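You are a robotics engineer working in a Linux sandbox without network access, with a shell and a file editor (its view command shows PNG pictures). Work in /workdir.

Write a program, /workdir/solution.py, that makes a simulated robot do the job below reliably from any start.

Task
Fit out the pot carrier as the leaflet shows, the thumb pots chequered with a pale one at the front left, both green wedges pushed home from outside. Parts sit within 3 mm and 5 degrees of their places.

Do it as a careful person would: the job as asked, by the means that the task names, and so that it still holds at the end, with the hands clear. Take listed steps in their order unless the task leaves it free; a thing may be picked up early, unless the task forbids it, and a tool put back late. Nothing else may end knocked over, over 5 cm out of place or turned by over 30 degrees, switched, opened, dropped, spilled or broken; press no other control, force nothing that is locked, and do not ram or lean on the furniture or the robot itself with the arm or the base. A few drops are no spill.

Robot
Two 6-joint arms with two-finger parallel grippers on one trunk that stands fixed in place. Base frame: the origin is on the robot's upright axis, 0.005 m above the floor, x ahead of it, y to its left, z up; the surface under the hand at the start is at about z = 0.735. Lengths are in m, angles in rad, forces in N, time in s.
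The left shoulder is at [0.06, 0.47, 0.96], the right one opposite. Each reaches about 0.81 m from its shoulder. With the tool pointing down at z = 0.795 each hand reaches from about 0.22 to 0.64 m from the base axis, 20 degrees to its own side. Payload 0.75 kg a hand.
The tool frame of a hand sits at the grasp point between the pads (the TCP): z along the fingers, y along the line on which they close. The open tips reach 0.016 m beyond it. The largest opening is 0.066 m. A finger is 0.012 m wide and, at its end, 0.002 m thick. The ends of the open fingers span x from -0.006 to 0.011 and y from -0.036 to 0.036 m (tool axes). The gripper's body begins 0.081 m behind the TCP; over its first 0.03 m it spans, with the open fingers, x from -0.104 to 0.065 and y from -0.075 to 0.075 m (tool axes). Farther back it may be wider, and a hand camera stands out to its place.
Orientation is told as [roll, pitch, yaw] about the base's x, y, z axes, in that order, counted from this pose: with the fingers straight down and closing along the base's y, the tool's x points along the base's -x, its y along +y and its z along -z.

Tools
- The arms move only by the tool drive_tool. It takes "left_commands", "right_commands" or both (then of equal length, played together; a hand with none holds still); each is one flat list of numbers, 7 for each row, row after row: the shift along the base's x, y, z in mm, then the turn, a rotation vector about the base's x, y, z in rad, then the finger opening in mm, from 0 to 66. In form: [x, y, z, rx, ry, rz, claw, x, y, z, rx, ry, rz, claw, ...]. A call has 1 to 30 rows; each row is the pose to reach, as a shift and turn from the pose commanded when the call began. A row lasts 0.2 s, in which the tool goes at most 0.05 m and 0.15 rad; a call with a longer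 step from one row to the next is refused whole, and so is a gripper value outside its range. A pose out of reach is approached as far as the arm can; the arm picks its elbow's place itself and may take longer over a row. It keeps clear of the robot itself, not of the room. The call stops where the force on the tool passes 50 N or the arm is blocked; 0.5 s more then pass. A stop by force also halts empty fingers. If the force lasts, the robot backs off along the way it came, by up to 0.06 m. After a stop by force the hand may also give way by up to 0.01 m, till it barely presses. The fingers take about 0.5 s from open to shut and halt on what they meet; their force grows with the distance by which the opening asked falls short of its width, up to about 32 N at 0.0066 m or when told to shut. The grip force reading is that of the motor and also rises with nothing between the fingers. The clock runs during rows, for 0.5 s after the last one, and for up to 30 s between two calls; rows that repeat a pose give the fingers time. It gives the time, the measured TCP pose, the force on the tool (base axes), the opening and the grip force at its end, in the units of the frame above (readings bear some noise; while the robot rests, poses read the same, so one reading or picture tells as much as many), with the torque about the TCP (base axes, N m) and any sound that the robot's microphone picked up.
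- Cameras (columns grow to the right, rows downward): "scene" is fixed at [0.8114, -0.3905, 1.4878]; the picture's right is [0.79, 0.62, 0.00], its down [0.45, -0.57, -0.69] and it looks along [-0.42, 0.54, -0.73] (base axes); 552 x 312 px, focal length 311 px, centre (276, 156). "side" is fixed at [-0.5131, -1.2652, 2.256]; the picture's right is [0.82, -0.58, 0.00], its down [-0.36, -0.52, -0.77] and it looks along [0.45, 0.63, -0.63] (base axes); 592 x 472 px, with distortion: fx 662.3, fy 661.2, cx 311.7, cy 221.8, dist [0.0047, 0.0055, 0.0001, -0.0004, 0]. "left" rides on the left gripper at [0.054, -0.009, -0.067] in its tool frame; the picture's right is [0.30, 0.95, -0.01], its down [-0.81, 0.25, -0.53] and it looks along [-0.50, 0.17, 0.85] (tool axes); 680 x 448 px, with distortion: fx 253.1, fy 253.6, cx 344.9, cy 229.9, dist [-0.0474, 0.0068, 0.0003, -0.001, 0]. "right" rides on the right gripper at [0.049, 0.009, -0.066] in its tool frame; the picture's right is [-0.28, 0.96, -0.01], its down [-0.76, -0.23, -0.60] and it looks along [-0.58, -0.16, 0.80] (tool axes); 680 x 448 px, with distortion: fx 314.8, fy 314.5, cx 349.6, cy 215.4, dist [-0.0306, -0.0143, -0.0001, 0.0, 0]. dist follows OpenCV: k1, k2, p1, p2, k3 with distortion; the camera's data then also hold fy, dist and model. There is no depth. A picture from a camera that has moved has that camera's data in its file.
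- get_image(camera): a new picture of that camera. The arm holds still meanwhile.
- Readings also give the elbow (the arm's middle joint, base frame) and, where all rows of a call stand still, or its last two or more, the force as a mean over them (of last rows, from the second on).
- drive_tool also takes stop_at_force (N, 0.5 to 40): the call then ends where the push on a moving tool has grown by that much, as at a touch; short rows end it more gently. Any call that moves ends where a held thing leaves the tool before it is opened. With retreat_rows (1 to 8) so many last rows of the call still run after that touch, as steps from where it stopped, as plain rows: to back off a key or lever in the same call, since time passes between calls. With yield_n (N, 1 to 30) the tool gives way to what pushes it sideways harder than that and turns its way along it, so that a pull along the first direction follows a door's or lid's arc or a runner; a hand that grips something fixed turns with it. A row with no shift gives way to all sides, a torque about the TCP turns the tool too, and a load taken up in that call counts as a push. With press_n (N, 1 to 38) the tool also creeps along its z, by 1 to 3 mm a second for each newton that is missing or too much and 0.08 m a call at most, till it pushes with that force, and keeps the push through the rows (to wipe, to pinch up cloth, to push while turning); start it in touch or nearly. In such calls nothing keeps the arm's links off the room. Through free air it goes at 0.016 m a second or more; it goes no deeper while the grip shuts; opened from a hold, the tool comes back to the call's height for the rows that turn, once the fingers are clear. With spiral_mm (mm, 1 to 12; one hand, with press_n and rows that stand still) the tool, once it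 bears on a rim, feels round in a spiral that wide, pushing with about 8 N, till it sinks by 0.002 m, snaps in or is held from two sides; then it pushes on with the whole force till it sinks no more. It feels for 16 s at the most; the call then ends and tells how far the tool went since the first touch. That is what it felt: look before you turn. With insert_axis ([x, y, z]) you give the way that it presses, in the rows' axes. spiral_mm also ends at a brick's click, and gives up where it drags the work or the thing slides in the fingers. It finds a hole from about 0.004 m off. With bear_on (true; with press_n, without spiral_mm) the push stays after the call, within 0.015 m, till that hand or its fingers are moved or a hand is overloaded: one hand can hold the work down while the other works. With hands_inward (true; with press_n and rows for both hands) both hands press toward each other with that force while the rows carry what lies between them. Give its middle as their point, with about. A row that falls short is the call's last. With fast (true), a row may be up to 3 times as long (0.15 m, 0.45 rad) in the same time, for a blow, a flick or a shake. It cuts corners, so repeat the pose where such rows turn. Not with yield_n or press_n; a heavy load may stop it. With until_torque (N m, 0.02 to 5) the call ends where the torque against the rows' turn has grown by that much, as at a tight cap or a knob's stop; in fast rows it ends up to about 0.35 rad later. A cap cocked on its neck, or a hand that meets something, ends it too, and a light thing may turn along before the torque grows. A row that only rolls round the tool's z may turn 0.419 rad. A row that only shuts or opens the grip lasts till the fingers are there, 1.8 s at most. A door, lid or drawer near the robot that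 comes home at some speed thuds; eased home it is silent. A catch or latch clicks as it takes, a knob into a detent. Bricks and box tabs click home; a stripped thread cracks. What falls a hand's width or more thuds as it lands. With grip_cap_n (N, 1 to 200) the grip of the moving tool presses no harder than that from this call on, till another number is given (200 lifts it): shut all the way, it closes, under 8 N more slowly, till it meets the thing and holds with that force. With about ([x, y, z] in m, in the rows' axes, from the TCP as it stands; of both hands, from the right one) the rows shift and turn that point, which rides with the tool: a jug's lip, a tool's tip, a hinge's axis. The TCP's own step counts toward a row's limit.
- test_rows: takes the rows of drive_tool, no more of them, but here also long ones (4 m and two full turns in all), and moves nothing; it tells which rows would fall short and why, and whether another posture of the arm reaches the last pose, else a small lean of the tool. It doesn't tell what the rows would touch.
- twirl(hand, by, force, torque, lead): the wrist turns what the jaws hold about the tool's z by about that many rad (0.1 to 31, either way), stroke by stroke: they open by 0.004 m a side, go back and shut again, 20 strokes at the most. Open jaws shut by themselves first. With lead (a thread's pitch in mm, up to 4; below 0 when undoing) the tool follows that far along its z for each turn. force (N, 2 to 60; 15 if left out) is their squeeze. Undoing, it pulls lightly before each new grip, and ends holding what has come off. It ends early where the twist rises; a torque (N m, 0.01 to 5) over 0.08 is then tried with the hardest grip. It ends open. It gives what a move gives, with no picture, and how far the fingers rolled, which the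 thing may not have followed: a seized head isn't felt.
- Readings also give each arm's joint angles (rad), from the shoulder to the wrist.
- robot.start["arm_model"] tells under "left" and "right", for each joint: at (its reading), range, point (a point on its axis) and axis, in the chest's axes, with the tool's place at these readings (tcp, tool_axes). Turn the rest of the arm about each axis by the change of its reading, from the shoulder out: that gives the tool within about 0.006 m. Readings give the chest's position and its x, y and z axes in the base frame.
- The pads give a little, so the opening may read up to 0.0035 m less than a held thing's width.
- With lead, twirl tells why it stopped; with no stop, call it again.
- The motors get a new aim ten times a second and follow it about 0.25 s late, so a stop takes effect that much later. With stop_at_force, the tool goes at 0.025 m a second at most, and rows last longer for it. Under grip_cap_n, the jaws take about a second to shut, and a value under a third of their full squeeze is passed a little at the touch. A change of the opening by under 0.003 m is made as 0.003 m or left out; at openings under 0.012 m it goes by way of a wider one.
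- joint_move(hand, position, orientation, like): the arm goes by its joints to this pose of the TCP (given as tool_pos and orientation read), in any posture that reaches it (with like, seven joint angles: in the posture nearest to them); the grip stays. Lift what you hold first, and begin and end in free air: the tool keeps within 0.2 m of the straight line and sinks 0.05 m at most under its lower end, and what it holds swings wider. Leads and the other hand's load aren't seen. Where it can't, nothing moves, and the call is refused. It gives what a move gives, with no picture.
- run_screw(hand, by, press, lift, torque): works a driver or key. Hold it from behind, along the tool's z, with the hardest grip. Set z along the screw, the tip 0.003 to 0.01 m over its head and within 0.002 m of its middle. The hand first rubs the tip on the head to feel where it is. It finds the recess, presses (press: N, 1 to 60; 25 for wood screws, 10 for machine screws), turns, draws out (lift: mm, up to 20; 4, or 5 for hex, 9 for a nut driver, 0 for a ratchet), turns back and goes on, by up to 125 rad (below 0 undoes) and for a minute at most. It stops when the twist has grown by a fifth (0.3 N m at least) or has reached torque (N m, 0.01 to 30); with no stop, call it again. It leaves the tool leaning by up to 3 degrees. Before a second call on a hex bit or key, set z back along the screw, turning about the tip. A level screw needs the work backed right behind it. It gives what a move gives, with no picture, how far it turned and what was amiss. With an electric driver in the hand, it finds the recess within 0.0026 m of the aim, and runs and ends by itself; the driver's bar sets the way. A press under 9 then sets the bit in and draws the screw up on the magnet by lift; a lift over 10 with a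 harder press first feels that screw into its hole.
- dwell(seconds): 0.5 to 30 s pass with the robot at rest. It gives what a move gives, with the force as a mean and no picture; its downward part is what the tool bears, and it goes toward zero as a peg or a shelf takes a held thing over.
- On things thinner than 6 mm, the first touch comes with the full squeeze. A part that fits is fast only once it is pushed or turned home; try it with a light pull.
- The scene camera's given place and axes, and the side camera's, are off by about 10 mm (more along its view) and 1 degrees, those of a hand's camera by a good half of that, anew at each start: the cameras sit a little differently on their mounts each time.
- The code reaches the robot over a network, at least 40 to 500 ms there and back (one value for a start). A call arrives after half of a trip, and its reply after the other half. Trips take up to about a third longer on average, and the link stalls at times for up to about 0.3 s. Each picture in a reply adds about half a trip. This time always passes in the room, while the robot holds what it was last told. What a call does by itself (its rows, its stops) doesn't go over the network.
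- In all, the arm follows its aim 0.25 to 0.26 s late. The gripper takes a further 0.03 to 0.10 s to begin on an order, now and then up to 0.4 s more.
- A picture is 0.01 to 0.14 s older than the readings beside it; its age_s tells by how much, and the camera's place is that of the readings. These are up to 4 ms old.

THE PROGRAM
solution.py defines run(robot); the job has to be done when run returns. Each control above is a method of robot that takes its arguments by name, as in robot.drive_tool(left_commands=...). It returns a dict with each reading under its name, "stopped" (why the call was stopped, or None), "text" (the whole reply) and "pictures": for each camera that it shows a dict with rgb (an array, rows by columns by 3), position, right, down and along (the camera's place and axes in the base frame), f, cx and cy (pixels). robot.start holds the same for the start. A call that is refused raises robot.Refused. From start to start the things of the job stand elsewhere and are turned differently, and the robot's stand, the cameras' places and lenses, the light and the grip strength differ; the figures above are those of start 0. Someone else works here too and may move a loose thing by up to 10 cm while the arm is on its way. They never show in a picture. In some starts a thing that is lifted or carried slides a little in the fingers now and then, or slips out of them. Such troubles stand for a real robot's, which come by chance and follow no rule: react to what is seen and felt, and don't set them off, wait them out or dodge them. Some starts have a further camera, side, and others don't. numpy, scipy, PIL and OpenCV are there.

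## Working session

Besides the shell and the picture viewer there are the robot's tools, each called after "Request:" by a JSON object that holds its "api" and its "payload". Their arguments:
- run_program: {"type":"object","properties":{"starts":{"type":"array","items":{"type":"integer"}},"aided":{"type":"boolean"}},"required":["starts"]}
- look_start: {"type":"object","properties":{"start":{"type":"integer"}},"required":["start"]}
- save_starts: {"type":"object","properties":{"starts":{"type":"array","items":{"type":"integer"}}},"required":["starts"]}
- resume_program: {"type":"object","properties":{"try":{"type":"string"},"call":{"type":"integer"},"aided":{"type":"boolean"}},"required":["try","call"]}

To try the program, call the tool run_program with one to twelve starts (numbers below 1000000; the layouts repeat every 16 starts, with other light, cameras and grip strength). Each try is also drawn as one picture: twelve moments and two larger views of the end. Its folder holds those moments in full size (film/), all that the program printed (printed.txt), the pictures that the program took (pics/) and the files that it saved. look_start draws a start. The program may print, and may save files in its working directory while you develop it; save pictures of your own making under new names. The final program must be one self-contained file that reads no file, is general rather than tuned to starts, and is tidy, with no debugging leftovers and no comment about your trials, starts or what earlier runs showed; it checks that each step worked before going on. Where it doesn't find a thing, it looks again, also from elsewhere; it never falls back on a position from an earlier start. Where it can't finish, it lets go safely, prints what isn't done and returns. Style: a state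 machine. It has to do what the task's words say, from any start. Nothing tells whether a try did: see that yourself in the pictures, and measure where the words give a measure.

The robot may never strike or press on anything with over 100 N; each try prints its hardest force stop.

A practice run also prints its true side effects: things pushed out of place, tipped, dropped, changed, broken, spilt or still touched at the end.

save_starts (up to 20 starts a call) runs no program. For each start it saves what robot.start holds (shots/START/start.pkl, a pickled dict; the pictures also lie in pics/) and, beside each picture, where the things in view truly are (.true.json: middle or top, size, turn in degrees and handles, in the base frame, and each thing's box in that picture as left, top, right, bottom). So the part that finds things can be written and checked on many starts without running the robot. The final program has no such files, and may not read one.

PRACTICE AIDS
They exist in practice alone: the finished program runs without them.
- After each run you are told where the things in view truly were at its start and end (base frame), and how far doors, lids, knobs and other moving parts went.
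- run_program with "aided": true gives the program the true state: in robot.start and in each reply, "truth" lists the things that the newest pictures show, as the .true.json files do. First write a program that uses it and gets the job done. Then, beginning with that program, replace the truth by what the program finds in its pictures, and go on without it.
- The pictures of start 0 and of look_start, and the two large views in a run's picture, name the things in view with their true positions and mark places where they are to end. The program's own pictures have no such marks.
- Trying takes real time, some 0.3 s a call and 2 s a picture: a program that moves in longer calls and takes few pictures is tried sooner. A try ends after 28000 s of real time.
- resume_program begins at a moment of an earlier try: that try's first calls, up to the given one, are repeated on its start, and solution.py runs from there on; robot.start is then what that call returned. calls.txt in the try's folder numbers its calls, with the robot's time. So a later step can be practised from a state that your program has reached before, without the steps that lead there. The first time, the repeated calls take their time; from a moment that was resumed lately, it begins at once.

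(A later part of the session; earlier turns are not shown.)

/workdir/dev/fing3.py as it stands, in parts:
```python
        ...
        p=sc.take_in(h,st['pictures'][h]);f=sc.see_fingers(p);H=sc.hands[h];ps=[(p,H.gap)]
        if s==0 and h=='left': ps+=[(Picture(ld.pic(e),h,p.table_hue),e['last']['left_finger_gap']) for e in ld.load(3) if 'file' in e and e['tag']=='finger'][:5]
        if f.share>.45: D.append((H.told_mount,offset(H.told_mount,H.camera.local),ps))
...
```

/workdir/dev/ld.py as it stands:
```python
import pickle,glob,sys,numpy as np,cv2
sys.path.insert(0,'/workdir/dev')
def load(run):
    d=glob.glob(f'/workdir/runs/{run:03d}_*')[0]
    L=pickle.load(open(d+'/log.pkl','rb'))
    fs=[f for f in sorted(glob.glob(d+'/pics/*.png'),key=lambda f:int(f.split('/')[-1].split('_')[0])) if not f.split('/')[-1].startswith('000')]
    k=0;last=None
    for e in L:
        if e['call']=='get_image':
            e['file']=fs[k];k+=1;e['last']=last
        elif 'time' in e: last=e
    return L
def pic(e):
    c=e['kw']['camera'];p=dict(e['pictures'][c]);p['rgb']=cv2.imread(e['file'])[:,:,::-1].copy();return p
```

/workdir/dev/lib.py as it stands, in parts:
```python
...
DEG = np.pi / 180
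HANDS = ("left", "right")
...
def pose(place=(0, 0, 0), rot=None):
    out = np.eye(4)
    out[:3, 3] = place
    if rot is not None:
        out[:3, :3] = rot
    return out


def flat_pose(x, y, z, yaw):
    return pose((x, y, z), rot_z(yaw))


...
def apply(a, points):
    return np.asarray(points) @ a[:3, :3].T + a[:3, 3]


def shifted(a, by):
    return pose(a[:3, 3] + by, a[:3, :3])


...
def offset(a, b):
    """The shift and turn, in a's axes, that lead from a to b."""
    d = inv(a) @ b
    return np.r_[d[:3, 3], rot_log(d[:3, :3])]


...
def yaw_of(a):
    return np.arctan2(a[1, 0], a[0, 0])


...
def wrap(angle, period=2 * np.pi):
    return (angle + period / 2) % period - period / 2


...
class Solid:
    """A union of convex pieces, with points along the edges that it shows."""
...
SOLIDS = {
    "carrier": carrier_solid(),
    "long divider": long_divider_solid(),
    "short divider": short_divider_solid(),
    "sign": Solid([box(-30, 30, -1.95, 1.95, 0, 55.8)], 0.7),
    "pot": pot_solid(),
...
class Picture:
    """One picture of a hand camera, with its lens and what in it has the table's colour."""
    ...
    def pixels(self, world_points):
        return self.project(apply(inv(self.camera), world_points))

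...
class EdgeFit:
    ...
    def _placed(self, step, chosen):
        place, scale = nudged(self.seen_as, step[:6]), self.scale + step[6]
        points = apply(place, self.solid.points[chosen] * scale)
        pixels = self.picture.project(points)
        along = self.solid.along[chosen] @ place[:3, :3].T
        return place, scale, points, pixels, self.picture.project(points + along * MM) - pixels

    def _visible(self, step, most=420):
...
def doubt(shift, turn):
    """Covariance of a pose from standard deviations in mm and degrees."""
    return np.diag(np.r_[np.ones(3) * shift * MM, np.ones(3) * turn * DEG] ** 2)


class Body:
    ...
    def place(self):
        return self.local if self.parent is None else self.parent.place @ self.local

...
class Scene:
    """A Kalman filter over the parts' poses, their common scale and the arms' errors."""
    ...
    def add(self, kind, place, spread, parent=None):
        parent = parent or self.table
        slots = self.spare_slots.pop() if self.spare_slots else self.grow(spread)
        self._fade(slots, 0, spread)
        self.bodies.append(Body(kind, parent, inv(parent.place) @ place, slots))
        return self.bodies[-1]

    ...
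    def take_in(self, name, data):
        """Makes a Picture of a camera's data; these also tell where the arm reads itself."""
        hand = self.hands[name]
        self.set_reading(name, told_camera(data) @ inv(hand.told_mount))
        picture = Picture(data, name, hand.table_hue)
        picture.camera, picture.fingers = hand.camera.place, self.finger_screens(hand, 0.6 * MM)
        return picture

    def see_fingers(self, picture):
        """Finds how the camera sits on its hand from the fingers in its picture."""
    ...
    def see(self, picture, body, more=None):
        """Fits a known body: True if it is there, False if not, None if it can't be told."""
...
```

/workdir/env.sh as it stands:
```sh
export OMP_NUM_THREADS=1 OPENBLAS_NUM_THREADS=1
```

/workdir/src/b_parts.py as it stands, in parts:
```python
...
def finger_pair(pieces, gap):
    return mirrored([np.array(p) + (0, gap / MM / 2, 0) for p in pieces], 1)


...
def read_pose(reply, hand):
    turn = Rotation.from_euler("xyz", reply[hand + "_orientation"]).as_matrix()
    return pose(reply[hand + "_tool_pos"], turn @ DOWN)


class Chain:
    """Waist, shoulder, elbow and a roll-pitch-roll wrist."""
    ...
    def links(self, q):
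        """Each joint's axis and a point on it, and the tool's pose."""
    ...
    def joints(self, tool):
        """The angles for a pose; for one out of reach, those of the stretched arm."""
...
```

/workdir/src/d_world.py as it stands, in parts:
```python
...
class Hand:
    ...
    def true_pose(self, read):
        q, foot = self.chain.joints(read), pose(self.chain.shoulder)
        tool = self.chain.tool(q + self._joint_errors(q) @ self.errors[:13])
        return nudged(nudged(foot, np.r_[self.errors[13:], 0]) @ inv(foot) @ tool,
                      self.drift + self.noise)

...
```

```bash
cd /workdir && . env.sh && cat > dev/tr.py <<'E'
# truth helpers + overlay drawing (import after lib)
import json,glob,sys,pickle,time
sys.path.insert(0,'/workdir/dev')
from lib import *
np.set_printoptions(suppress=True,linewidth=220)
KIND={'pot carrier':'carrier','black sign':'sign','carrier handle':'handle','locking wedge':'wedge','pale thumb pot':'pot','dark thumb pot':'pot','long divider':'long divider','short divider':'short divider'}
def truth_list(items):
    out=[];sc=[t['size'][0]/.3352 for t in items if t['name']=='carrier handle'];sc=sc[0] if sc else .965
    for t in items:
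        if t['name'] not in KIND: continue
        k=KIND[t['name']];T=flat_pose(*t['centre'],t['yaw']*DEG)@pose(-SOLIDS[k].middle*sc)
        if not any(k==o[0] and np.linalg.norm(o[1][:3,3]-T[:3,3])<.004 for o in out): out.append((k,T,t['name']))
    return out,sc
def truth(start):
    items=[]
    for f in glob.glob(f'/workdir/shots/{start%16}/pics/*.true.json'):
        j=json.load(open(f));items+=j if isinstance(j,list) else j.get('things',j.get('truth'))
    return truth_list(items)
def draw(p,fits,z=1):
    im=cv2.resize(((p.colour/255)**.75*255).astype(np.uint8),None,fx=z,fy=z,interpolation=cv2.INTER_CUBIC)
    for f,c in fits:
        ch=f._visible(f.step)
        if len(ch):
            for u in f._placed(f.step,ch)[3]: cv2.circle(im,tuple(int(round(x)) for x in (u+.5)*z-.5),0 if z<2 else 1,c,-1)
    return im[::-1,::-1].copy()
def grid(ims,cols,out='/workdir/v/a.png'):
    h=max(i.shape[0] for i in ims);w=max(i.shape[1] for i in ims);W=np.zeros((h*((len(ims)+cols-1)//cols),w*cols,3),np.uint8)
    for k,i in enumerate(ims): W[k//cols*h:k//cols*h+i.shape[0],k%cols*w:k%cols*w+i.shape[1]]=i if i.ndim==3 else i[...,None]
    cv2.imwrite(out,W[:,:,::-1])
E
cat > dev/t_ekf.py <<'E'
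from tr import *
import ld
st=pickle.load(open('shots/0/start.pkl','rb'));sc=Scene(st)
TL,scale=truth(0)
for h in HANDS:
    p=sc.take_in(h,st['pictures'][h]);sc.see_fingers(p);sc.hands[h].table_hue=p.table_hue
TL.sort(key=lambda t:t[0]!='carrier')
for k,T,n in TL:
    b=sc.add(k,shifted(T,(0,0,sc.table_z-.735)),doubt((3,3,.5),(.05,.05,2)));b.T=T
E=[e for r in (3,4) for e in ld.load(r) if 'file' in e and not e['tag'].startswith('ramp')]
E=[e for e in E if e['tag']!='grip']+[e for e in E if e['tag']=='grip'][:2]
ims=[]
for e in E:
    h=e['kw']['camera'];H=sc.hands[h];H.gap=e['last'][h+'_finger_gap'];t=time.time()
    p=sc.take_in(h,ld.pic(e));before=H.place.copy();s='';fits=[]
    for b in sc.bodies:
        r=sc.see(p,b)
        if r is not None: s+=' %s%s%.0f'%(b.kind[:2],'' if r else '!',b.share*100);fits.append((b.fit,(0,255,0) if r else (255,0,0)))
    print(e['file'][-13:-4][:9],e['tag'][:4],(offset(before,H.place)*1000).round(1),'%.1fs'%(time.time()-t),s)
    if any(k in e['file'] for k in sys.argv[1:]): ims.append(draw(p,fits))
print(sc.scale,scale,sc.table_z)
for h,H in sc.hands.items(): print(h,(H.errors*1000).round(1),(offset(H.told_mount,H.camera.local)*1000).round(1))
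for b in sc.bodies: print(b.kind,((b.place-b.T)[:3,3]*1000).round(1),round(wrap(yaw_of(b.place)-yaw_of(b.T))/DEG,1),end='; ')
if ims: grid(ims,2)
E
python3 dev/t_ekf.py 003_right 024_right 081_left 048_left
```

```text
/004_left car [ -2.    0.7   4.2 -21.7  -1.4 -46.6] 0.4s  ca87 lo94 si97 sh92 sh96 po86 po81 po92 po91 ha99 we94
/007_left car [-0.1  0.5  1.1 -1.3  0.9  0.1] 0.3s  ca95 lo94 sh94 sh97 po90 po95 po86 po87 po90 po95 ha95 we91
/009_left car [-0.8  0.5 -0.2  0.6 -0.9 -0.2] 0.2s  ca95 lo94 si!38 sh96 sh94 sh98 po79 po81 po93 po92 po85 po80 ha96 we92
/012_left car [-0.2  0.3 -0.7  2.1 -0.1 -0.6] 0.2s  ca93 lo96 si!30 sh93 sh98 sh95 po87 po93 ha100 we91
/014_left car [ 0.3  0.3  0.   1.1 -0.7 -0.3] 0.1s  ca89 lo92 sh95 sh98 ha99 we94
/016_left car [-0.4  0.2 -0.1  1.5  0.3  0.6] 0.1s  ca89 lo95 si!37 sh91 sh96 sh97 po81 ha98 we88
/019_left car [ 0.2 -0.1 -0.1 -0.9 -0.9 -0.2] 0.1s  ca93 lo97 si!48 sh96 sh96 po79 ha100 we94
/021_left car [-0.4 -0.7  0.2 -1.3  0.3 -0.7] 0.1s  ca91 lo92 sh100 sh99 po88 po86 po86 po93 po95 po96 ha99 we93
/023_left car [-0.5  0.2 -0.2 -0.8  0.8  0.3] 0.2s  ca95 lo93 sh97 sh97 po87 po75 po81 po93 po69 po83 po91 ha98
/026_left car [-0.  -0.4 -0.3 -0.6 -0.1  0.8] 0.1s  ca91 lo93 sh95 po90 po84 po89 po86 po87 po88 ha100
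/028_left car [-0.3 -0.3 -0.1 -1.1  1.1  0.5] 0.1s  ca91 sh98 po89 po78 po90 po91 po94 po82 po92 ha99 we96
/030_left car [-0.3 -0.3  0.2  0.5  1.3 -0.4] 0.1s  ca90 sh98 po86 po84 po91 po96 po97 po82 po95 ha100 we97
/033_left car [-0.3 -0.1 -0.1  0.   0.5 -0.1] 0.1s  ca90 sh96 po90 po83 po89 po96 po93 po90 ha99 we96
/035_left car [-0.3 -0.  -0.1  0.4  0.9 -0.5] 0.1s  ca92 lo94 si!8 sh97 po91 po89 po95 po86 po95 ha100 we94
/037_left car [-0.3  0.2 -0.1  0.5  0.5 -0.2] 0.1s  ca92 lo93 sh89 po89 po86 po74 po71 po92 po90 po79 ha97 we92
/040_left car [-0.3 -0.2  0.2  0.1  0.5  0.2] 0.1s  ca91 sh99 po97 po92 po82 po92 po93 po94 po79 po96 ha100 we96
/042_left car [-0.2  0.2  0.1 -0.   0.6 -0.2] 0.1s  ca94 lo94 sh94 sh94 sh98 po87 po93 po87 po93 po92 po91 ha93
/046_left hold [-0.2 -0.2 -0.4 -0.1 -0.3 -0.1] 0.1s  ca93 lo97 sh95 po!61 ha100 we90
/048_left hold [-0.5 -0.1  0.2  0.1  0.3  0. ] 0.1s  ca93 lo93 sh99 po!50 ha99
/051_left hold [-0.2 -0.1  0.  -0.5  0.   0. ] 0.2s  ca91 sh97 po69 po75 po94 po89 ha100
/054_left groo [-0.1  0.  -0.  -0.1  0.4  0.1] 0.2s  ca92 lo100 sh94 sh97
/058_left post [ 0.1 -0.2 -0.1 -0.2 -0.4  0. ] 0.1s  ca90 lo93 si!39 sh99 sh98 ha99
/060_left post [-0.5  0.4  0.1  2.   1.5  0.6] 0.1s  ca92 lo93 si56 sh93 sh94 sh99 ha97
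/063_left post [-0.4 -0.2  0.1 -1.4  1.7 -0.7] 0.1s  ca87 lo94 sh98 sh97
/065_left post [-0.3 -0.2 -0.  -0.3  0.3  0.2] 0.1s  ca92 lo98 sh97 po87 po84 po86 po87 po86 po80 po90 ha97 we95
/070_left fing [0. 0. 0. 0. 0. 0.] 0.0s 
/073_left fing [0. 0. 0. 0. 0. 0.] 0.0s 
/075_left fing [0. 0. 0. 0. 0. 0.] 0.0s 
/077_left fing [0. 0. 0. 0. 0. 0.] 0.0s 
/080_left fing [0. 0. 0. 0. 0. 0.] 0.0s 
/082_left fing [0. 0. 0. 0. 0. 0.] 0.0s 
003_right car [ -6.8   8.   -1.6  21.  -18.7 -20.7] 0.2s  ca86 lo90 si75 sh88 sh88 po83 po82 po85 po86 ha94 we89
006_right car [ 1.  -0.6  0.1 10.6  1.8  0.5] 0.1s  ca89 lo96 si!35 sh93 sh88 sh97 po89 po82 ha94 we80
008_right car [ 0.1  0.3  1.3 -4.7  2.9 -3.8] 0.1s  ca83 lo90 sh96 sh89 po91 po91 ha95 we89
011_right car [-0.7 -0.6  0.2 -6.2 -0.6  1.1] 0.2s  ca90 lo94 sh88 sh95 po92 po80 po71 po82 po88 po82 ha98
013_right car [-0.5 -0.3 -0.7 -2.9  1.  -0.5] 0.1s  ca87 lo92 sh95 sh96 po73 po86 po81 po85 ha96
017_right pot [-0.6  1.2  0.6 -3.4 -1.4 -2.2] 0.1s  ca91 po76 po81 po81 po79 po80 po82 po74 ha94
019_right pot [ 0.3  0.7 -0.2  0.9  1.7 -0.7] 0.1s  ca83 lo84 si!28 sh84 sh74 sh95 po84 po75 po80 po87 po80 po72 po73 ha97 we84
021_right pot [ 1.2  0.4 -0.3  1.2  2.4 -1. ] 0.1s  ca83 lo86 si!33 sh86 sh96 sh83 po75 po79 po72 po82 po82 po74 po83 ha90 we76
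024_right pot [-0.1  0.4  0.2  0.  -1.6 -0.9] 0.1s  ca84 sh80 po65 po75 po76 po75 po82 po77 po82 po73 ha95
026_right pot [ 0.  -0.2 -0.7 -2.4  0.4  1. ] 0.1s  ca86 po82 po74 po78 po75 po79 po87 po73 ha96
028_right pot [-0.4 -0.5  0.3 -1.4  0.3  0.6] 0.1s  ca98 po87 po67 po76 po78 po88 po67 ha95
031_right pot [-0.6 -0.3 -0.2  2.4  2.  -1.5] 0.1s  po78 po77 po70 po86 po73
033_right pot [-0.   0.6 -0.1  0.4  0.1  0.7] 0.1s  ca80 lo95 sh90 po87 po75 po75 po83 po88 po77 po66 ha88
036_right pot [-0.6  0.5 -0.4 -0.3  1.3 -0.1] 0.2s  ca84 lo90 si!54 sh87 po83 po68 po79 po69 po74 po79 ha85 we77
038_right pot [-0.9  0.2  0.3  0.6  4.5  0. ] 0.1s  po80 po73 po71 po66 ha99 we87
040_right pot [ 0.2 -0.2 -0.6 -0.3 -1.1 -2.1] 0.1s  po78 po83 po80 ha76
/045_left wedg [-0.6 -0.1 -0.  -0.1  1.6 -0.2] 0.1s  ca92 si57 sh96 ha98 we94
/048_left wedg [-0.1 -0.   0.2 -0.6 -1.2  0.7] 0.1s  ca97 lo94 si55 sh90 sh94 sh91 ha99 we93
/050_left wedg [-0.1  0.   0.2 -0.8 -1.   0.6] 0.1s  ca86 lo84 po92 po85 po87 po89 po92 ha98 we89
/053_left wedg [-0.4 -0.3  0.2  0.1  0.2  1.6] 0.1s  ca94 po86 po91 po91 po88 po87 po84 ha97 we89
/055_left wedg [ 0.   0.1 -0.   1.1 -0.7 -0.5] 0.1s  ca93 ha96 we88
/057_left wedg [-0.2 -0.1  0.1  2.3  2.1  0.2] 0.1s  po86 ha100 we98
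/060_left wedg [-0.1  0.1 -0.1  1.7 -0.6  1.3] 0.1s  ca97 lo92 sh98 ha96 we90
/063_left wedg [-0.1  0.   0.3 -1.4 -0.5 -0.2] 0.1s  ca79 lo93 sh98 sh91 ha99 we91
/065_left wedg [ 0.   0.  -0.4 -2.3 -0.2  0.5] 0.1s  ca96 lo99 si!33 sh98 ha100 we93
/069_left hand [-0.5 -0.1 -0.   0.6  0.5  0.2] 0.1s  ca92 lo96 si!28 sh95 sh99 po82 po77 ha100 we94
/071_left hand [-0.   0.3 -0.   0.3  0.1 -0.5] 0.1s  ca93 lo95 sh98 sh98 po91 po89 po100 po88 po76 po85 ha99 we90
/073_left hand [-0.1 -0.2  0.  -0.  -0.1  0.6] 0.2s  ca88 sh98 po93 po89 po86 po81 po89 po86 po81 po85 ha98 we90
/076_left hand [-0.6 -0.1 -0.  -0.4  1.1 -0.4] 0.1s  ca96 lo96 si!39 sh96 sh99 po75 po!58 po86 po69 ha93 we91
/079_left sign [ 0.4 -0.2  0.2  1.   1.  -0.2] 0.1s  lo91 si57 sh99 sh98 sh89 ha93 we91
/081_left sign [-0.8  0.4  0.   0.4  1.1  1.6] 0.1s  lo90 si57 sh99 sh99 sh84 ha97 we93
/084_left sign [ 0.2 -0.  -0.2 -0.8  0.6  0.4] 0.1s  lo99 si!38 sh98
/087_left sign [-0.2  0.1 -0.4 -0.7  1.4  1.2] 0.1s  si!36 sh97
/089_left sign [ 0.4  0.8 -0.9 -2.3 -1.1 -0.7] 0.1s  lo88 si70 sh97
/093_left div [-0.3 -0.   0.7  1.6 -0.  -0.3] 0.1s  ca88 lo94 si!31 sh96 sh100 sh98 ha98 we95
/095_left div [-0.2 -0.3  0.3 -0.2  0.4  0.2] 0.1s  ca91 lo94 si!39 sh95 sh95 sh99 ha97
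/097_left div [ 0.  -0.3 -0.   0.5  0.1  0.1] 0.1s  ca86 lo90 si!35 sh90 sh95 sh91 ha96
/100_left div [ 0.2 -0.1  0.1  0.2 -1.1  0.2] 0.1s  ca91 lo95 sh99 sh98 sh97 po87 po83 ha96 we88
/102_left div [-0.3 -0.2  0.4  0.6 -0.4 -0.3] 0.1s  ca91 lo95 si!36 sh96 sh95 sh93 po82 po82 po89 po84 po93 po76 po78 po91 ha99
/105_left shor [-0.2  0.1 -0.2 -0.1  0.3  0.4] 0.1s  ca91 lo93 si!43 sh98 sh96 sh99 po87 po94 po81 po73 po87 ha95 we87
/108_left shor [ 0.   0.1  0.4  0.1 -1.2  0.9] 0.1s  ca96 lo92 si!23 sh98 ha99
/110_left shor [-0.3 -0.1  0.3 -0.  -0.8  0.1] 0.1s  ca95 lo92 si!26 sh95 sh91 po81 po88 ha97 we70
/113_left shor [-0.5  0.  -0.1 -0.6  1.8  0.3] 0.1s  ca100 lo92 si57 sh98 sh98 ha92
/115_left shor [ 0.1  0.1 -0.3 -1.2  0.4  0.6] 0.1s  lo93 si!27 sh99 sh99
120_right grip [-0.4  0.1  0.6 -0.9  1.1  2.7] 0.1s  ca66 lo81 si!17 sh88 sh!31 sh91
122_right grip [-0.   0.   0.1 -0.1  1.   1. ] 0.1s  ca73 lo70 si!14 sh92 sh!44 sh92
0.9779278850340123 0.9815035799522673 0.7328630135361801
left [ -1.5   8.1  -2.9  20.2   7.7 -49.9  -1.3  -2.9  -0.4   2.2   0.3  -1.2  -0.2   1.   -1.9  -0.4   1.5  -1.7] [-1.4  2.1  4.5  5.1 -5.8  2.5]
right [ 18.8  -4.    8.2 -37.2 -34.7  15.9   2.1   2.2   0.9  -6.2  -3.8   5.1   4.5  -1.8   0.7   0.5   0.5   1.3] [ 1.1 -4.1 -2.2  0.6  4.   3.6]
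carrier [ 0.2  0.5 -1.2] 0.3; long divider [-0.5  0.2 -2.1] 0.5; sign [-5.8  9.8 -1.3] 0.5; short divider [-0.7  0.3 -2. ] 0.2; short divider [-1.1  1.  -2.8] 0.3; short divider [ 0.7  1.4 -2.2] 0.2; pot [ 1.  -0.4 -2.3] 0.3; pot [ 2.1  0.7 -2.7] 0.9; pot [ 1.7 -0.5 -2.6] -0.2; pot [ 1.9  0.4 -2.4] 0.7; pot [ 1.8 -0.  -2.5] 0.3; pot [ 1.5  0.8 -2.7] 0.2; pot [ 2.4  1.  -2.5] 0.3; pot [ 1.9 -0.7 -2.5] -0.3; handle [ 1.1 -0.5 -1.5] 0.5; wedge [ 0.  -0.2 -1.1] -0.2; 
```

View /workdir/v/a.png

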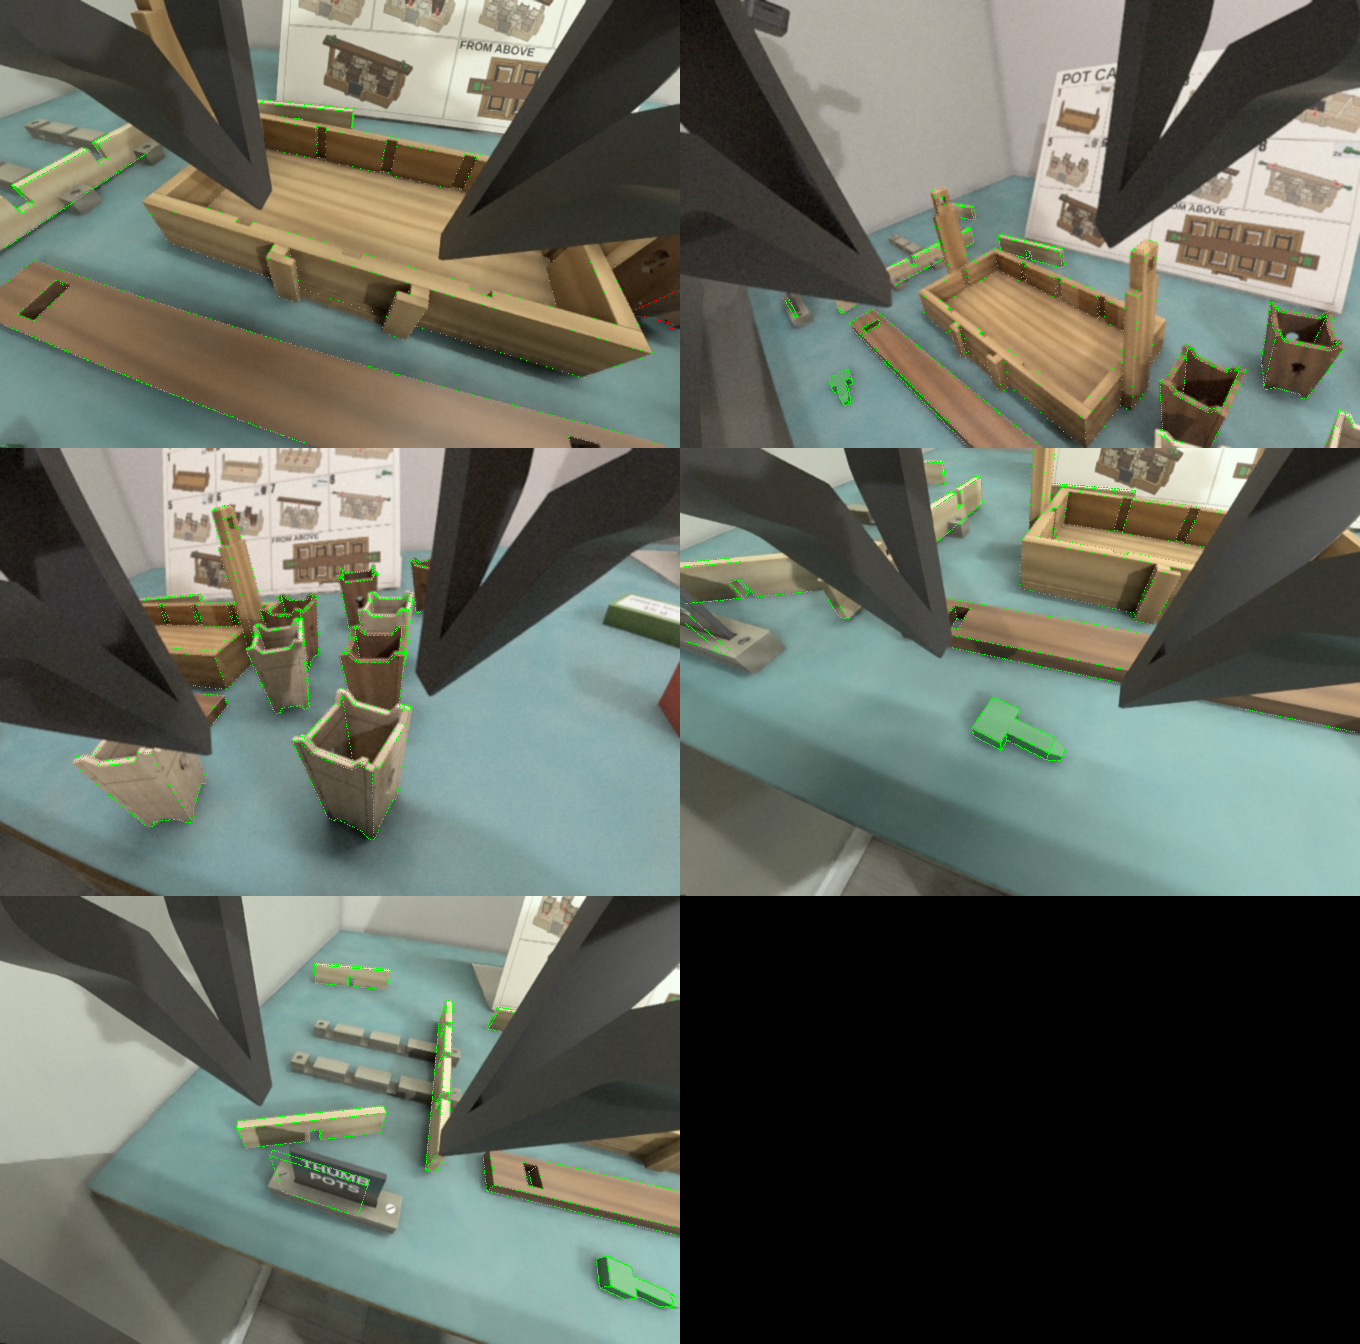

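```bash
cd /workdir && . env.sh && cat > dev/t_force.py <<'E'
from tr import *
import ld
st=pickle.load(open('shots/0/start.pkl','rb'))
C={h:Chain(st,h) for h in HANDS}
import matplotlib
E
python3 -c "import matplotlib" ; cat > dev/plot.py <<'E'
import numpy as np,cv2
def panel(series,title='',w=420,h=300,line=False):
    im=np.full((h,w,3),255,np.uint8);X=np.concatenate([s[0] for s in series]);Y=np.concatenate([s[1] for s in series])
    x0,x1,y0,y1=X.min(),X.max()+1e-9,Y.min(),Y.max()+1e-9
    f=lambda x,y:(int(40+(x-x0)/(x1-x0)*(w-50)),int(h-20-(y-y0)/(y1-y0)*(h-40)))
    cv2.line(im,f(x0,0),f(x1,0),(190,)*3);cv2.line(im,f(0,y0),f(0,y1),(190,)*3)
    for s,c in zip(series,[(220,0,0),(0,150,0),(0,0,220),(200,140,0),(150,0,150),(0,150,150)]):
        P=[f(x,y) for x,y in zip(*s)]
        for p in P: cv2.circle(im,p,2,c,-1)
        if line: cv2.polylines(im,[np.array(P)],False,c,1,cv2.LINE_AA)
    for t,p in ((title,(w//3,12)),('%.3g'%y1,(0,25)),('%.3g'%y0,(0,h-20)),('%.3g'%x0,(35,h-4)),('%.3g'%x1,(w-45,h-4))): cv2.putText(im,t,p,0,.42,(0,0,0),1,cv2.LINE_AA)
    return im
E
cat > dev/t_force.py <<'E'
from tr import *
from plot import panel
import ld
st=pickle.load(open('shots/0/start.pkl','rb'))
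C={h:Chain(st,h) for h in HANDS}
D=[]
for r in (3,4):
    prev={}
    for e in ld.load(r):
        if 'cp' not in e: continue
        h=e['hand'];q=C[h].joints(read_pose(e,h));qc=C[h].joints(pose(e['cp'],e['cR']));ax,pt,T=C[h].links(q)
        tau=np.cross(ax,T[:3,3]-pt)@e[h+'_wrist_force']+ax@e[h+'_ft_torque']
        if h in prev: D.append((h=='left',qc-q,tau,q-prev[h],q))
        prev[h]=q
L,E,T,M,Q=[np.array(x) for x in zip(*D)]
ims=[panel([(E[L,j]*1000,T[L,j]),(E[~L,j]*1000,T[~L,j])],f'tau vs lag q{j+1}',280,230) for j in range(6)]
ims+=[panel([(np.arcsinh(M[m,j]*1000),E[m,j]*1000) for m in (L,~L)],f'lag vs asinh move q{j+1}',280,230) for j in range(6)]
ims+=[panel([(Q[m,1],E[m,j]*1000) for m in (L&(M[:,j]>.01),L&(M[:,j]<-.01),~L&(M[:,j]>.01),~L&(M[:,j]<-.01))],f'lag q{j+1} vs q2',280,230) for j in range(6)]
grid(ims,6)
E
python3 dev/t_force.py
```

```text
Traceback (most recent call last):
  File "<string>", line 1, in <module>
    import matplotlib
ModuleNotFoundError: No module named 'matplotlib'
```

View /workdir/v/a.png

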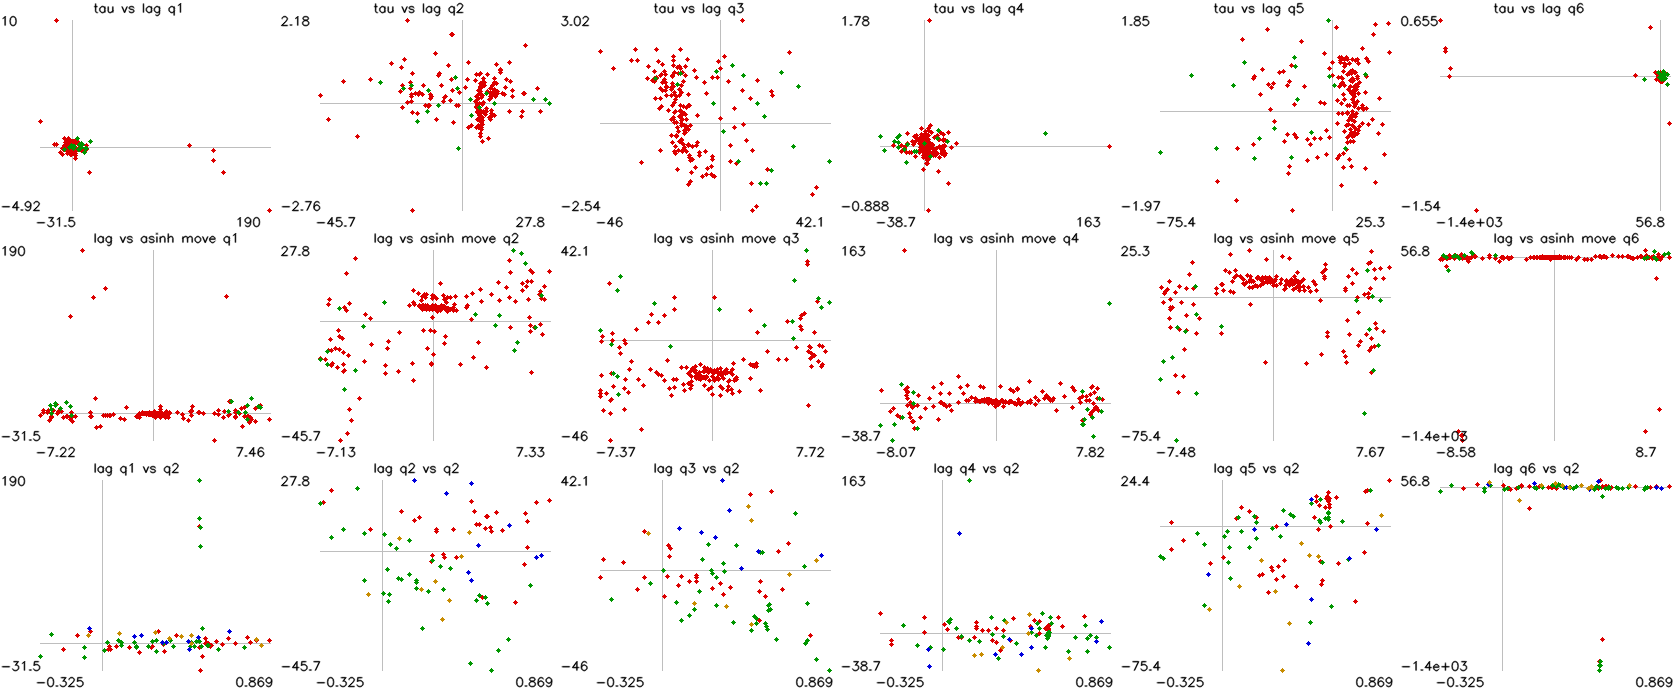

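```bash
cd /workdir && . env.sh && tail -22 runs/003_start0/solution.py | head -20; cat > dev/t_force.py <<'E'
from tr import *
from plot import panel
import ld
st=pickle.load(open('shots/0/start.pkl','rb'))
C={h:Chain(st,h) for h in HANDS}
D=[]
for e in ld.load(3):
    if 'cp' not in e or not e['tag'].startswith('ramp'): continue
    h=e['hand'];q=C[h].joints(read_pose(e,h));qc=C[h].joints(pose(e['cp'],e['cR']));ax,pt,T=C[h].links(q)
    tau=np.cross(ax,T[:3,3]-pt)@e[h+'_wrist_force']+ax@e[h+'_ft_torque']
    D.append((qc,q,tau,e['cp'],T[:3,3],e[h+'_wrist_force']))
Qc,Q,T,Pc,P,F=[np.array(x) for x in zip(*D)];n=np.arange(len(Q))
ims=[panel([(n,(Qc[:,j]-Qc[0,j])*1000),(n,(Q[:,j]-Qc[0,j])*1000),(n,T[:,j]*5)],f'q{j+1} cmd(red) read(green) 5tau(blue)',540,260,True) for j in range(6)]
ims+=[panel([(n,(Pc[:,j]-Pc[0,j])*1000),(n,(P[:,j]-Pc[0,j])*1000),(n,F[:,j])],'xyz'[j],540,260,True) for j in range(3)]
grid(ims,3)
E
python3 dev/t_force.py
```

```text
    L.go([0.45,0.18,0.96],[0,0,0])
    P=np.array([0.472,0.284,0.875])
    L.look(P,.14,0,d(10),'post')
    L.look(P,.14,d(50),d(45),'post')
    L.look(P,.14,d(0),d(65),'post')
    L.look(P,.14,d(-45),d(65),'post')
    L.look(P,.14,d(-90),d(70),'post')
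    L.look(P,.14,d(-90),d(25),'post')
    L.go([0.42,0.3,0.97],[0,0,0])
    L.go([0.58,0.2,0.98],[0,-0.8,-.2])
    for c in (66,50,34,20,8,0):
        L.go(L.p,claw=c,hold=3,tag='finger');L.snap('finger')
    L.go([0.45,0.2,0.95],[0,0.2,0],claw=66)
    q0=ik('left',L.p,L.R)
    for j in range(6):
        amp=[.03,.03,.03,.08,.05,.08][j]
        for k in [1,2,3,4,3,2,1,0,-1,-2,-3,-4,-3,-2,-1,0]:
            q=q0.copy();q[j]+=amp*k/4
            L.go(*fk('left',q),tag=f'ramp{j}',quiet=True)
            if k in (4,0,-4): L.snap(f'ramp{j}')
```

View /workdir/v/a.png

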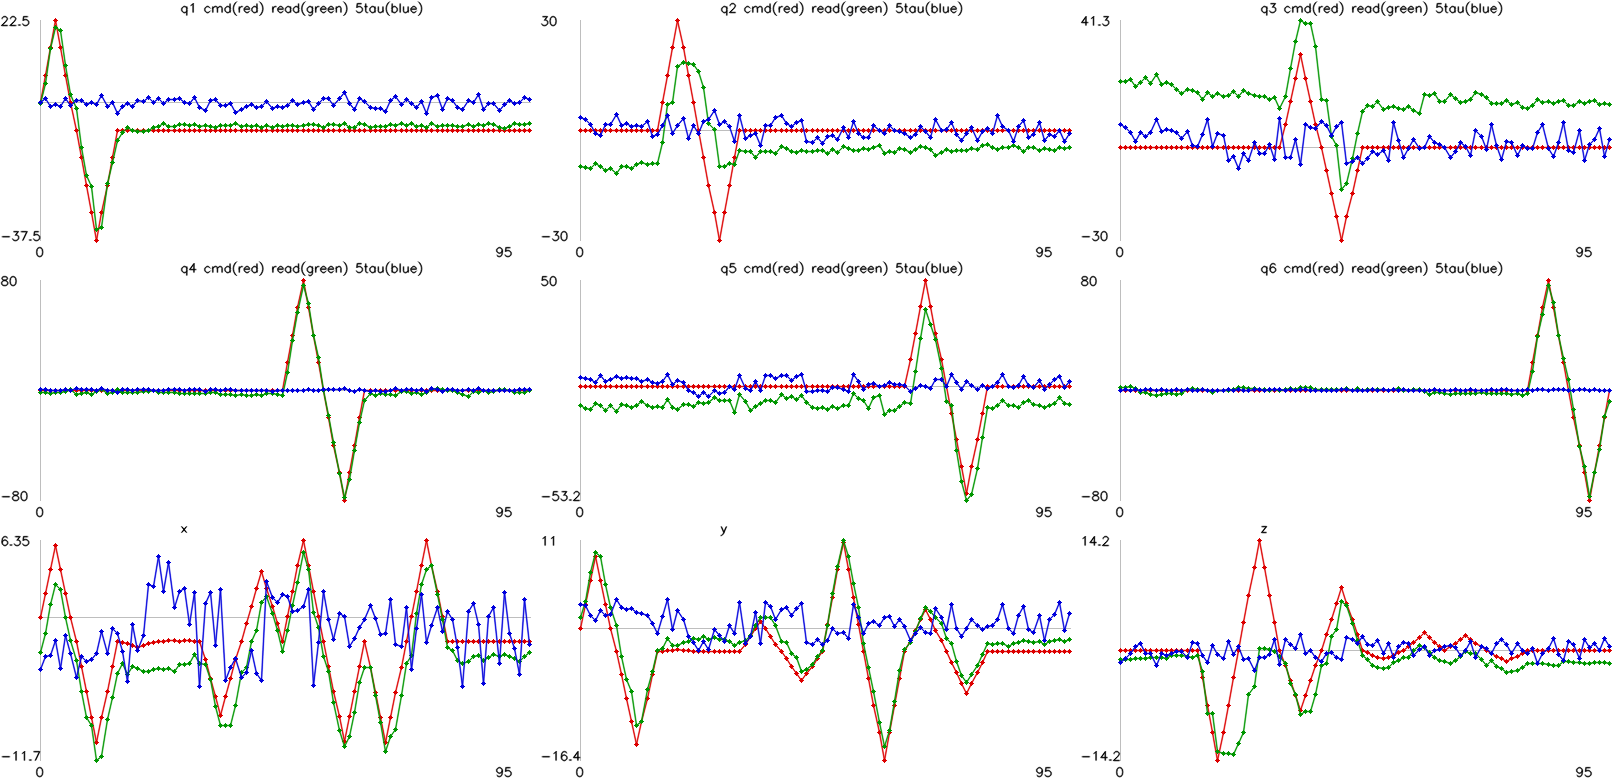

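```bash
cd /workdir && . env.sh && cat > dev/t_grip.py <<'E'
from tr import *
import ld
st=pickle.load(open('shots/0/start.pkl','rb'));sc=Scene(st)
L=ld.load(4)
for e in L[-34:]:
    if 'cp' in e: print(e['hand'],e['stopped'],e['text'][:e['text'].find('time:')][:200],np.round(e['left_joint angles'],2),e['left_wrist_force'])
TL,scale=truth(0)
for h in HANDS:
    p=sc.take_in(h,st['pictures'][h]);sc.see_fingers(p);sc.hands[h].table_hue=p.table_hue
TL.sort(key=lambda t:t[0]!='carrier')
for k,T,n in TL:
    if k!='sign': sc.add(k,shifted(T,(0,0,sc.table_z-.735)),doubt((3,3,.5),(.05,.05,2)))
V=[]
for e in [e for r in (3,4) for e in ld.load(r) if 'file' in e and not e['tag'].startswith('ramp')]:
    h=e['kw']['camera'];H=sc.hands[h];H.gap=e['last'][h+'_finger_gap']
    p=sc.take_in(h,ld.pic(e))
    for b in sc.bodies: sc.see(p,b)
    if e['tag']=='grip':
        V.append((ld.pic(e),p.camera,sc.hands['left'].true_pose(read_pose(e['last'],'left')),e['last']['left_finger_gap']))
pickle.dump(V,open('dev/gripviews.pkl','wb'))
E
python3 dev/t_grip.py
cat > dev/t_grip2.py <<'E'
from tr import *
V=pickle.load(open('dev/gripviews.pkl','rb'))
def model(g):
    return Solid(finger_pair([FINGER_END,FINGER_ROOT,box(-22,27,-3,23,-90,-62)],g)+[box(-30,35,-75,75,-100,-86),box(-22,27,-25,25,-200,-100),box(-104,-55,-23,23,-140,-98),box(44,66,-19,1,-84,-62)])
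ims=[]
for i in map(int,sys.argv[1:]):
    d,cam,T,g=V[i];p=Picture(d,'right');p.camera=cam
    im=cv2.resize(((p.colour/255)**.45*255).astype(np.uint8),None,fx=2,fy=2,interpolation=cv2.INTER_CUBIC);S=model(g)
    vis=S.hit(apply(inv(T),cam[:3,3]),S.points+S.outward*1e-4)>1
    for u in p.pixels(apply(T,S.points[vis])): cv2.circle(im,tuple(int(round(x)) for x in u*2+.5),0,(0,255,0))
    c=(p.pixels(apply(T,[0,0,-.09]))*2).astype(int);im=np.pad(im,((400,400),(400,400),(0,0)))[c[1]+400-270:c[1]+400+290,c[0]+200:c[0]+600];ims.append(im[::-1,::-1])
grid(ims,4)
E
python3 dev/t_grip2.py 0 1 2 3 4 5 6 7
```

```text
left None  [ 0.08 -0.09  0.    2.44 -0.16  0.7   0.89] [4.1, 0.4, -0.1]
left None  [ 0.76  0.1   0.    1.65 -0.    1.39  0.77] [-1.8, 2.7, -1.1]
left None  [ 0.97  0.49  0.    1.14 -0.    1.51  0.97] [-2.9, 6.2, -2.5]
right None  [ 0.97  0.5   0.    1.14 -0.    1.51  0.97] [-4.2, 4.0, -1.7]
left None  [ 0.97  0.5   0.    1.13 -0.    1.51  0.63] [-2.3, 3.0, -1.5]
left None  [0.97 0.5  0.   1.13 0.01 1.51 0.1 ] [-1.4, 1.8, -0.2]
left None  [ 0.96  0.5   0.    1.12  0.02  1.53 -0.43] [-2.1, 4.6, -1.3]
left None  [ 0.94  0.51  0.    1.11  0.01  1.54 -0.89] [1.3, 3.3, -1.1]
left None  [ 0.97  0.52  0.    1.1   0.01  1.55 -1.47] [-2.7, 4.2, -1.1]
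left None  [ 0.97  0.52  0.    1.1   0.    1.56 -1.99] [-1.9, 3.0, -0.3]
left None  [ 0.97  0.52  0.    1.1  -0.    1.56 -2.51] [-2.2, 2.8, -0.5]
left None  [ 0.99  0.52  0.    1.1   0.02  1.54 -0.84] [-1.1, -3.5, 4.3]
left stopped in row 8 (left hand): the arm was blocked (hand on the other arm); the commanded pose is now the measured one  [ 1.09  0.51  0.    1.12  0.03  1.52 -0.19] [-0.7, 1.9, -2.0]
left None  [1.11 0.51 0.   1.13 0.02 1.51 0.31] [0.9, -5.2, 0.7]
left None  [1.12 0.51 0.   1.14 0.01 1.5  0.83] [-1.4, -4.6, -0.4]
left None  [1.16 0.51 0.   1.14 0.   1.5  1.32] [-7.2, -5.0, -3.4]
left None  [1.11 0.51 0.   1.14 0.01 1.5  0.86] [-1.2, 1.8, -4.0]
left None  [ 0.96  0.52  0.    1.11  0.    1.55 -0.55] [9.8, 15.7, -4.1]
```

View /workdir/v/a.png

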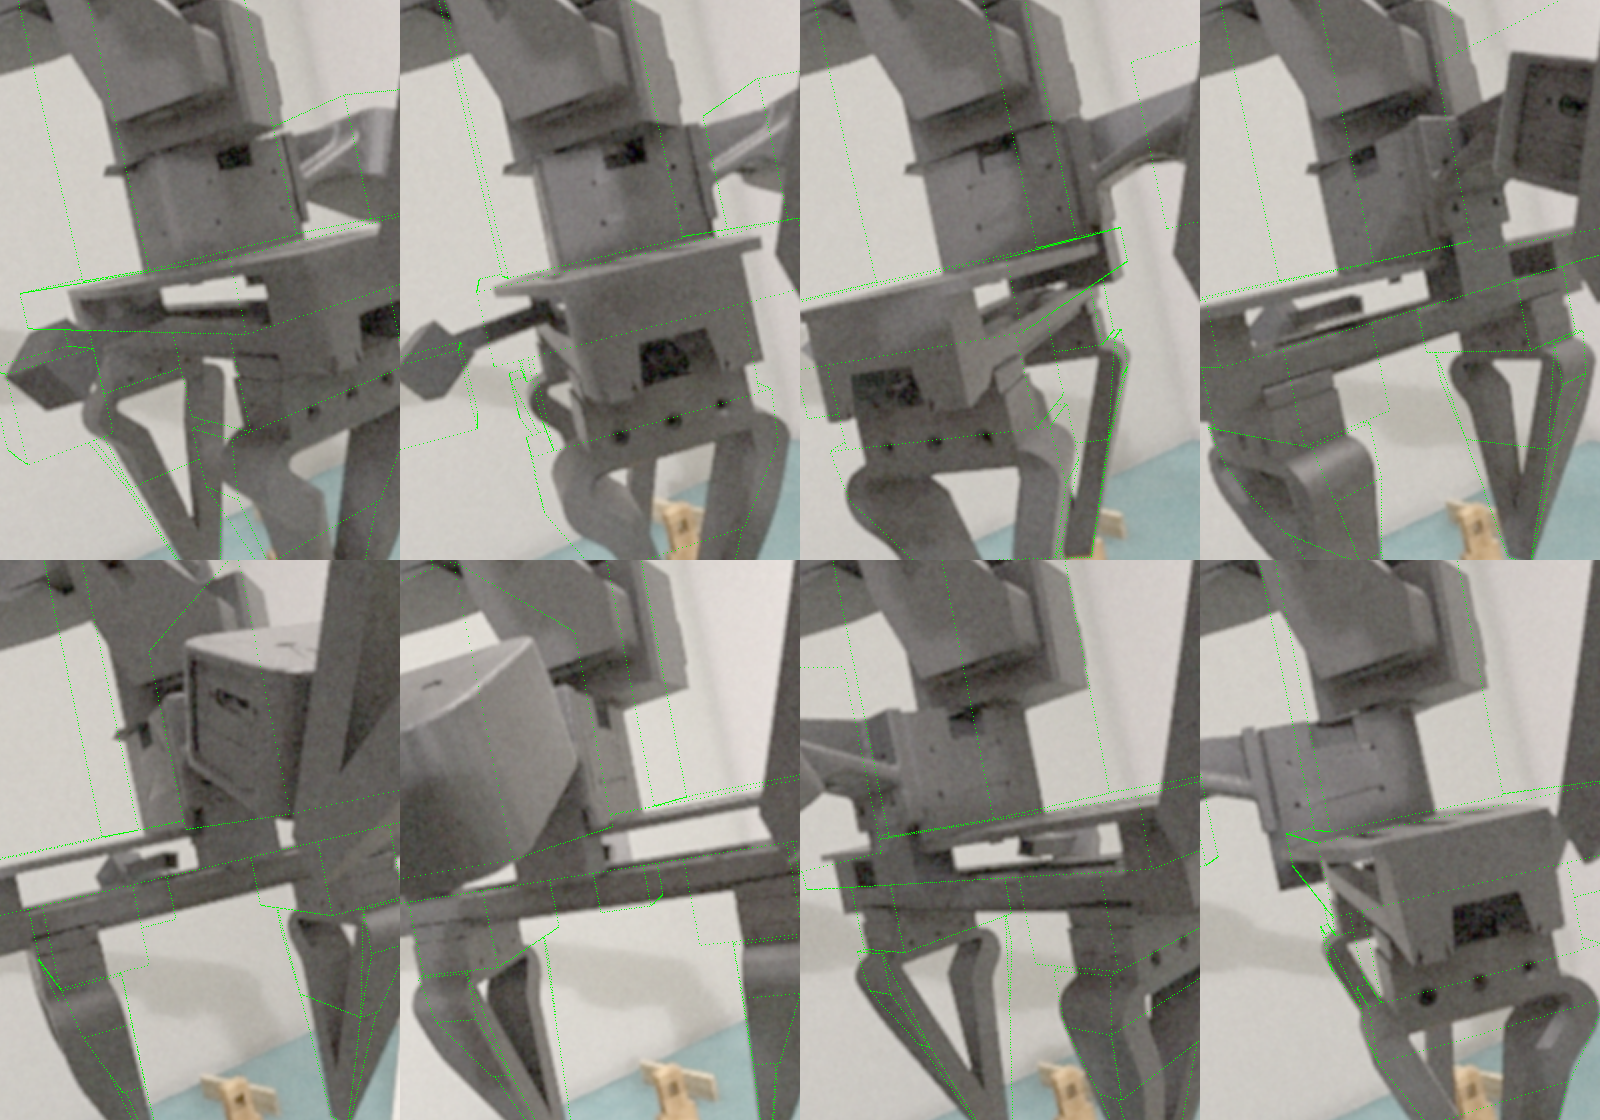

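```bash
cd /workdir && . env.sh && cat > dev/t_grip3.py <<'E'
from tr import *
V=pickle.load(open('dev/gripviews.pkl','rb'))
xs,ys,zs=np.arange(-130,90.,2),np.arange(-90,90.,2),np.arange(-240,20.,2)
G=np.stack(np.meshgrid(xs,ys,zs,indexing='ij'),-1);P=G.reshape(-1,3)*MM;ok=np.ones(len(P),bool)
for d,cam,T,g in V[:9]:
    p=Picture(d,'right');p.camera=cam
    uv=p.pixels(apply(T,P)).round().astype(int);ins=(uv[:,0]>=0)&(uv[:,0]<680)&(uv[:,1]>=0)&(uv[:,1]<448)
    m=cv2.dilate((p.colour.max(2)<105).astype(np.uint8),np.ones((3,3)))>0
    ok[ins]&=m[uv[ins,1],uv[ins,0]]
ok=ok.reshape(G.shape[:3]);ok=ndimage.binary_opening(ok,np.ones((2,2,1)))
def show(m,a):
    im=cv2.resize(np.where(m.T,90,255).astype(np.uint8),None,fx=6,fy=6,interpolation=0);im=np.repeat(im[...,None],3,2)
    for v in range(-240,100,20):
        x=int((v-a[0])*3+3);cv2.line(im,(x,0),(x,999),(255,0,0) if v==0 else(0,160,255));cv2.putText(im,str(v),(x,775),0,.4,(0,0,0))
        y=int((v-zs[0])*3+3);cv2.line(im,(0,y),(999,y),(0,160,255));cv2.putText(im,str(v),(0,y),0,.4,(0,0,0))
    return im
grid([show(ok.any(1),xs),show(ok.any(0),ys),show(ok[:,abs(ys)>30].any(1),xs)[:,200:]],3)
E
python3 dev/t_grip3.py
```

```text
(no output)
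```

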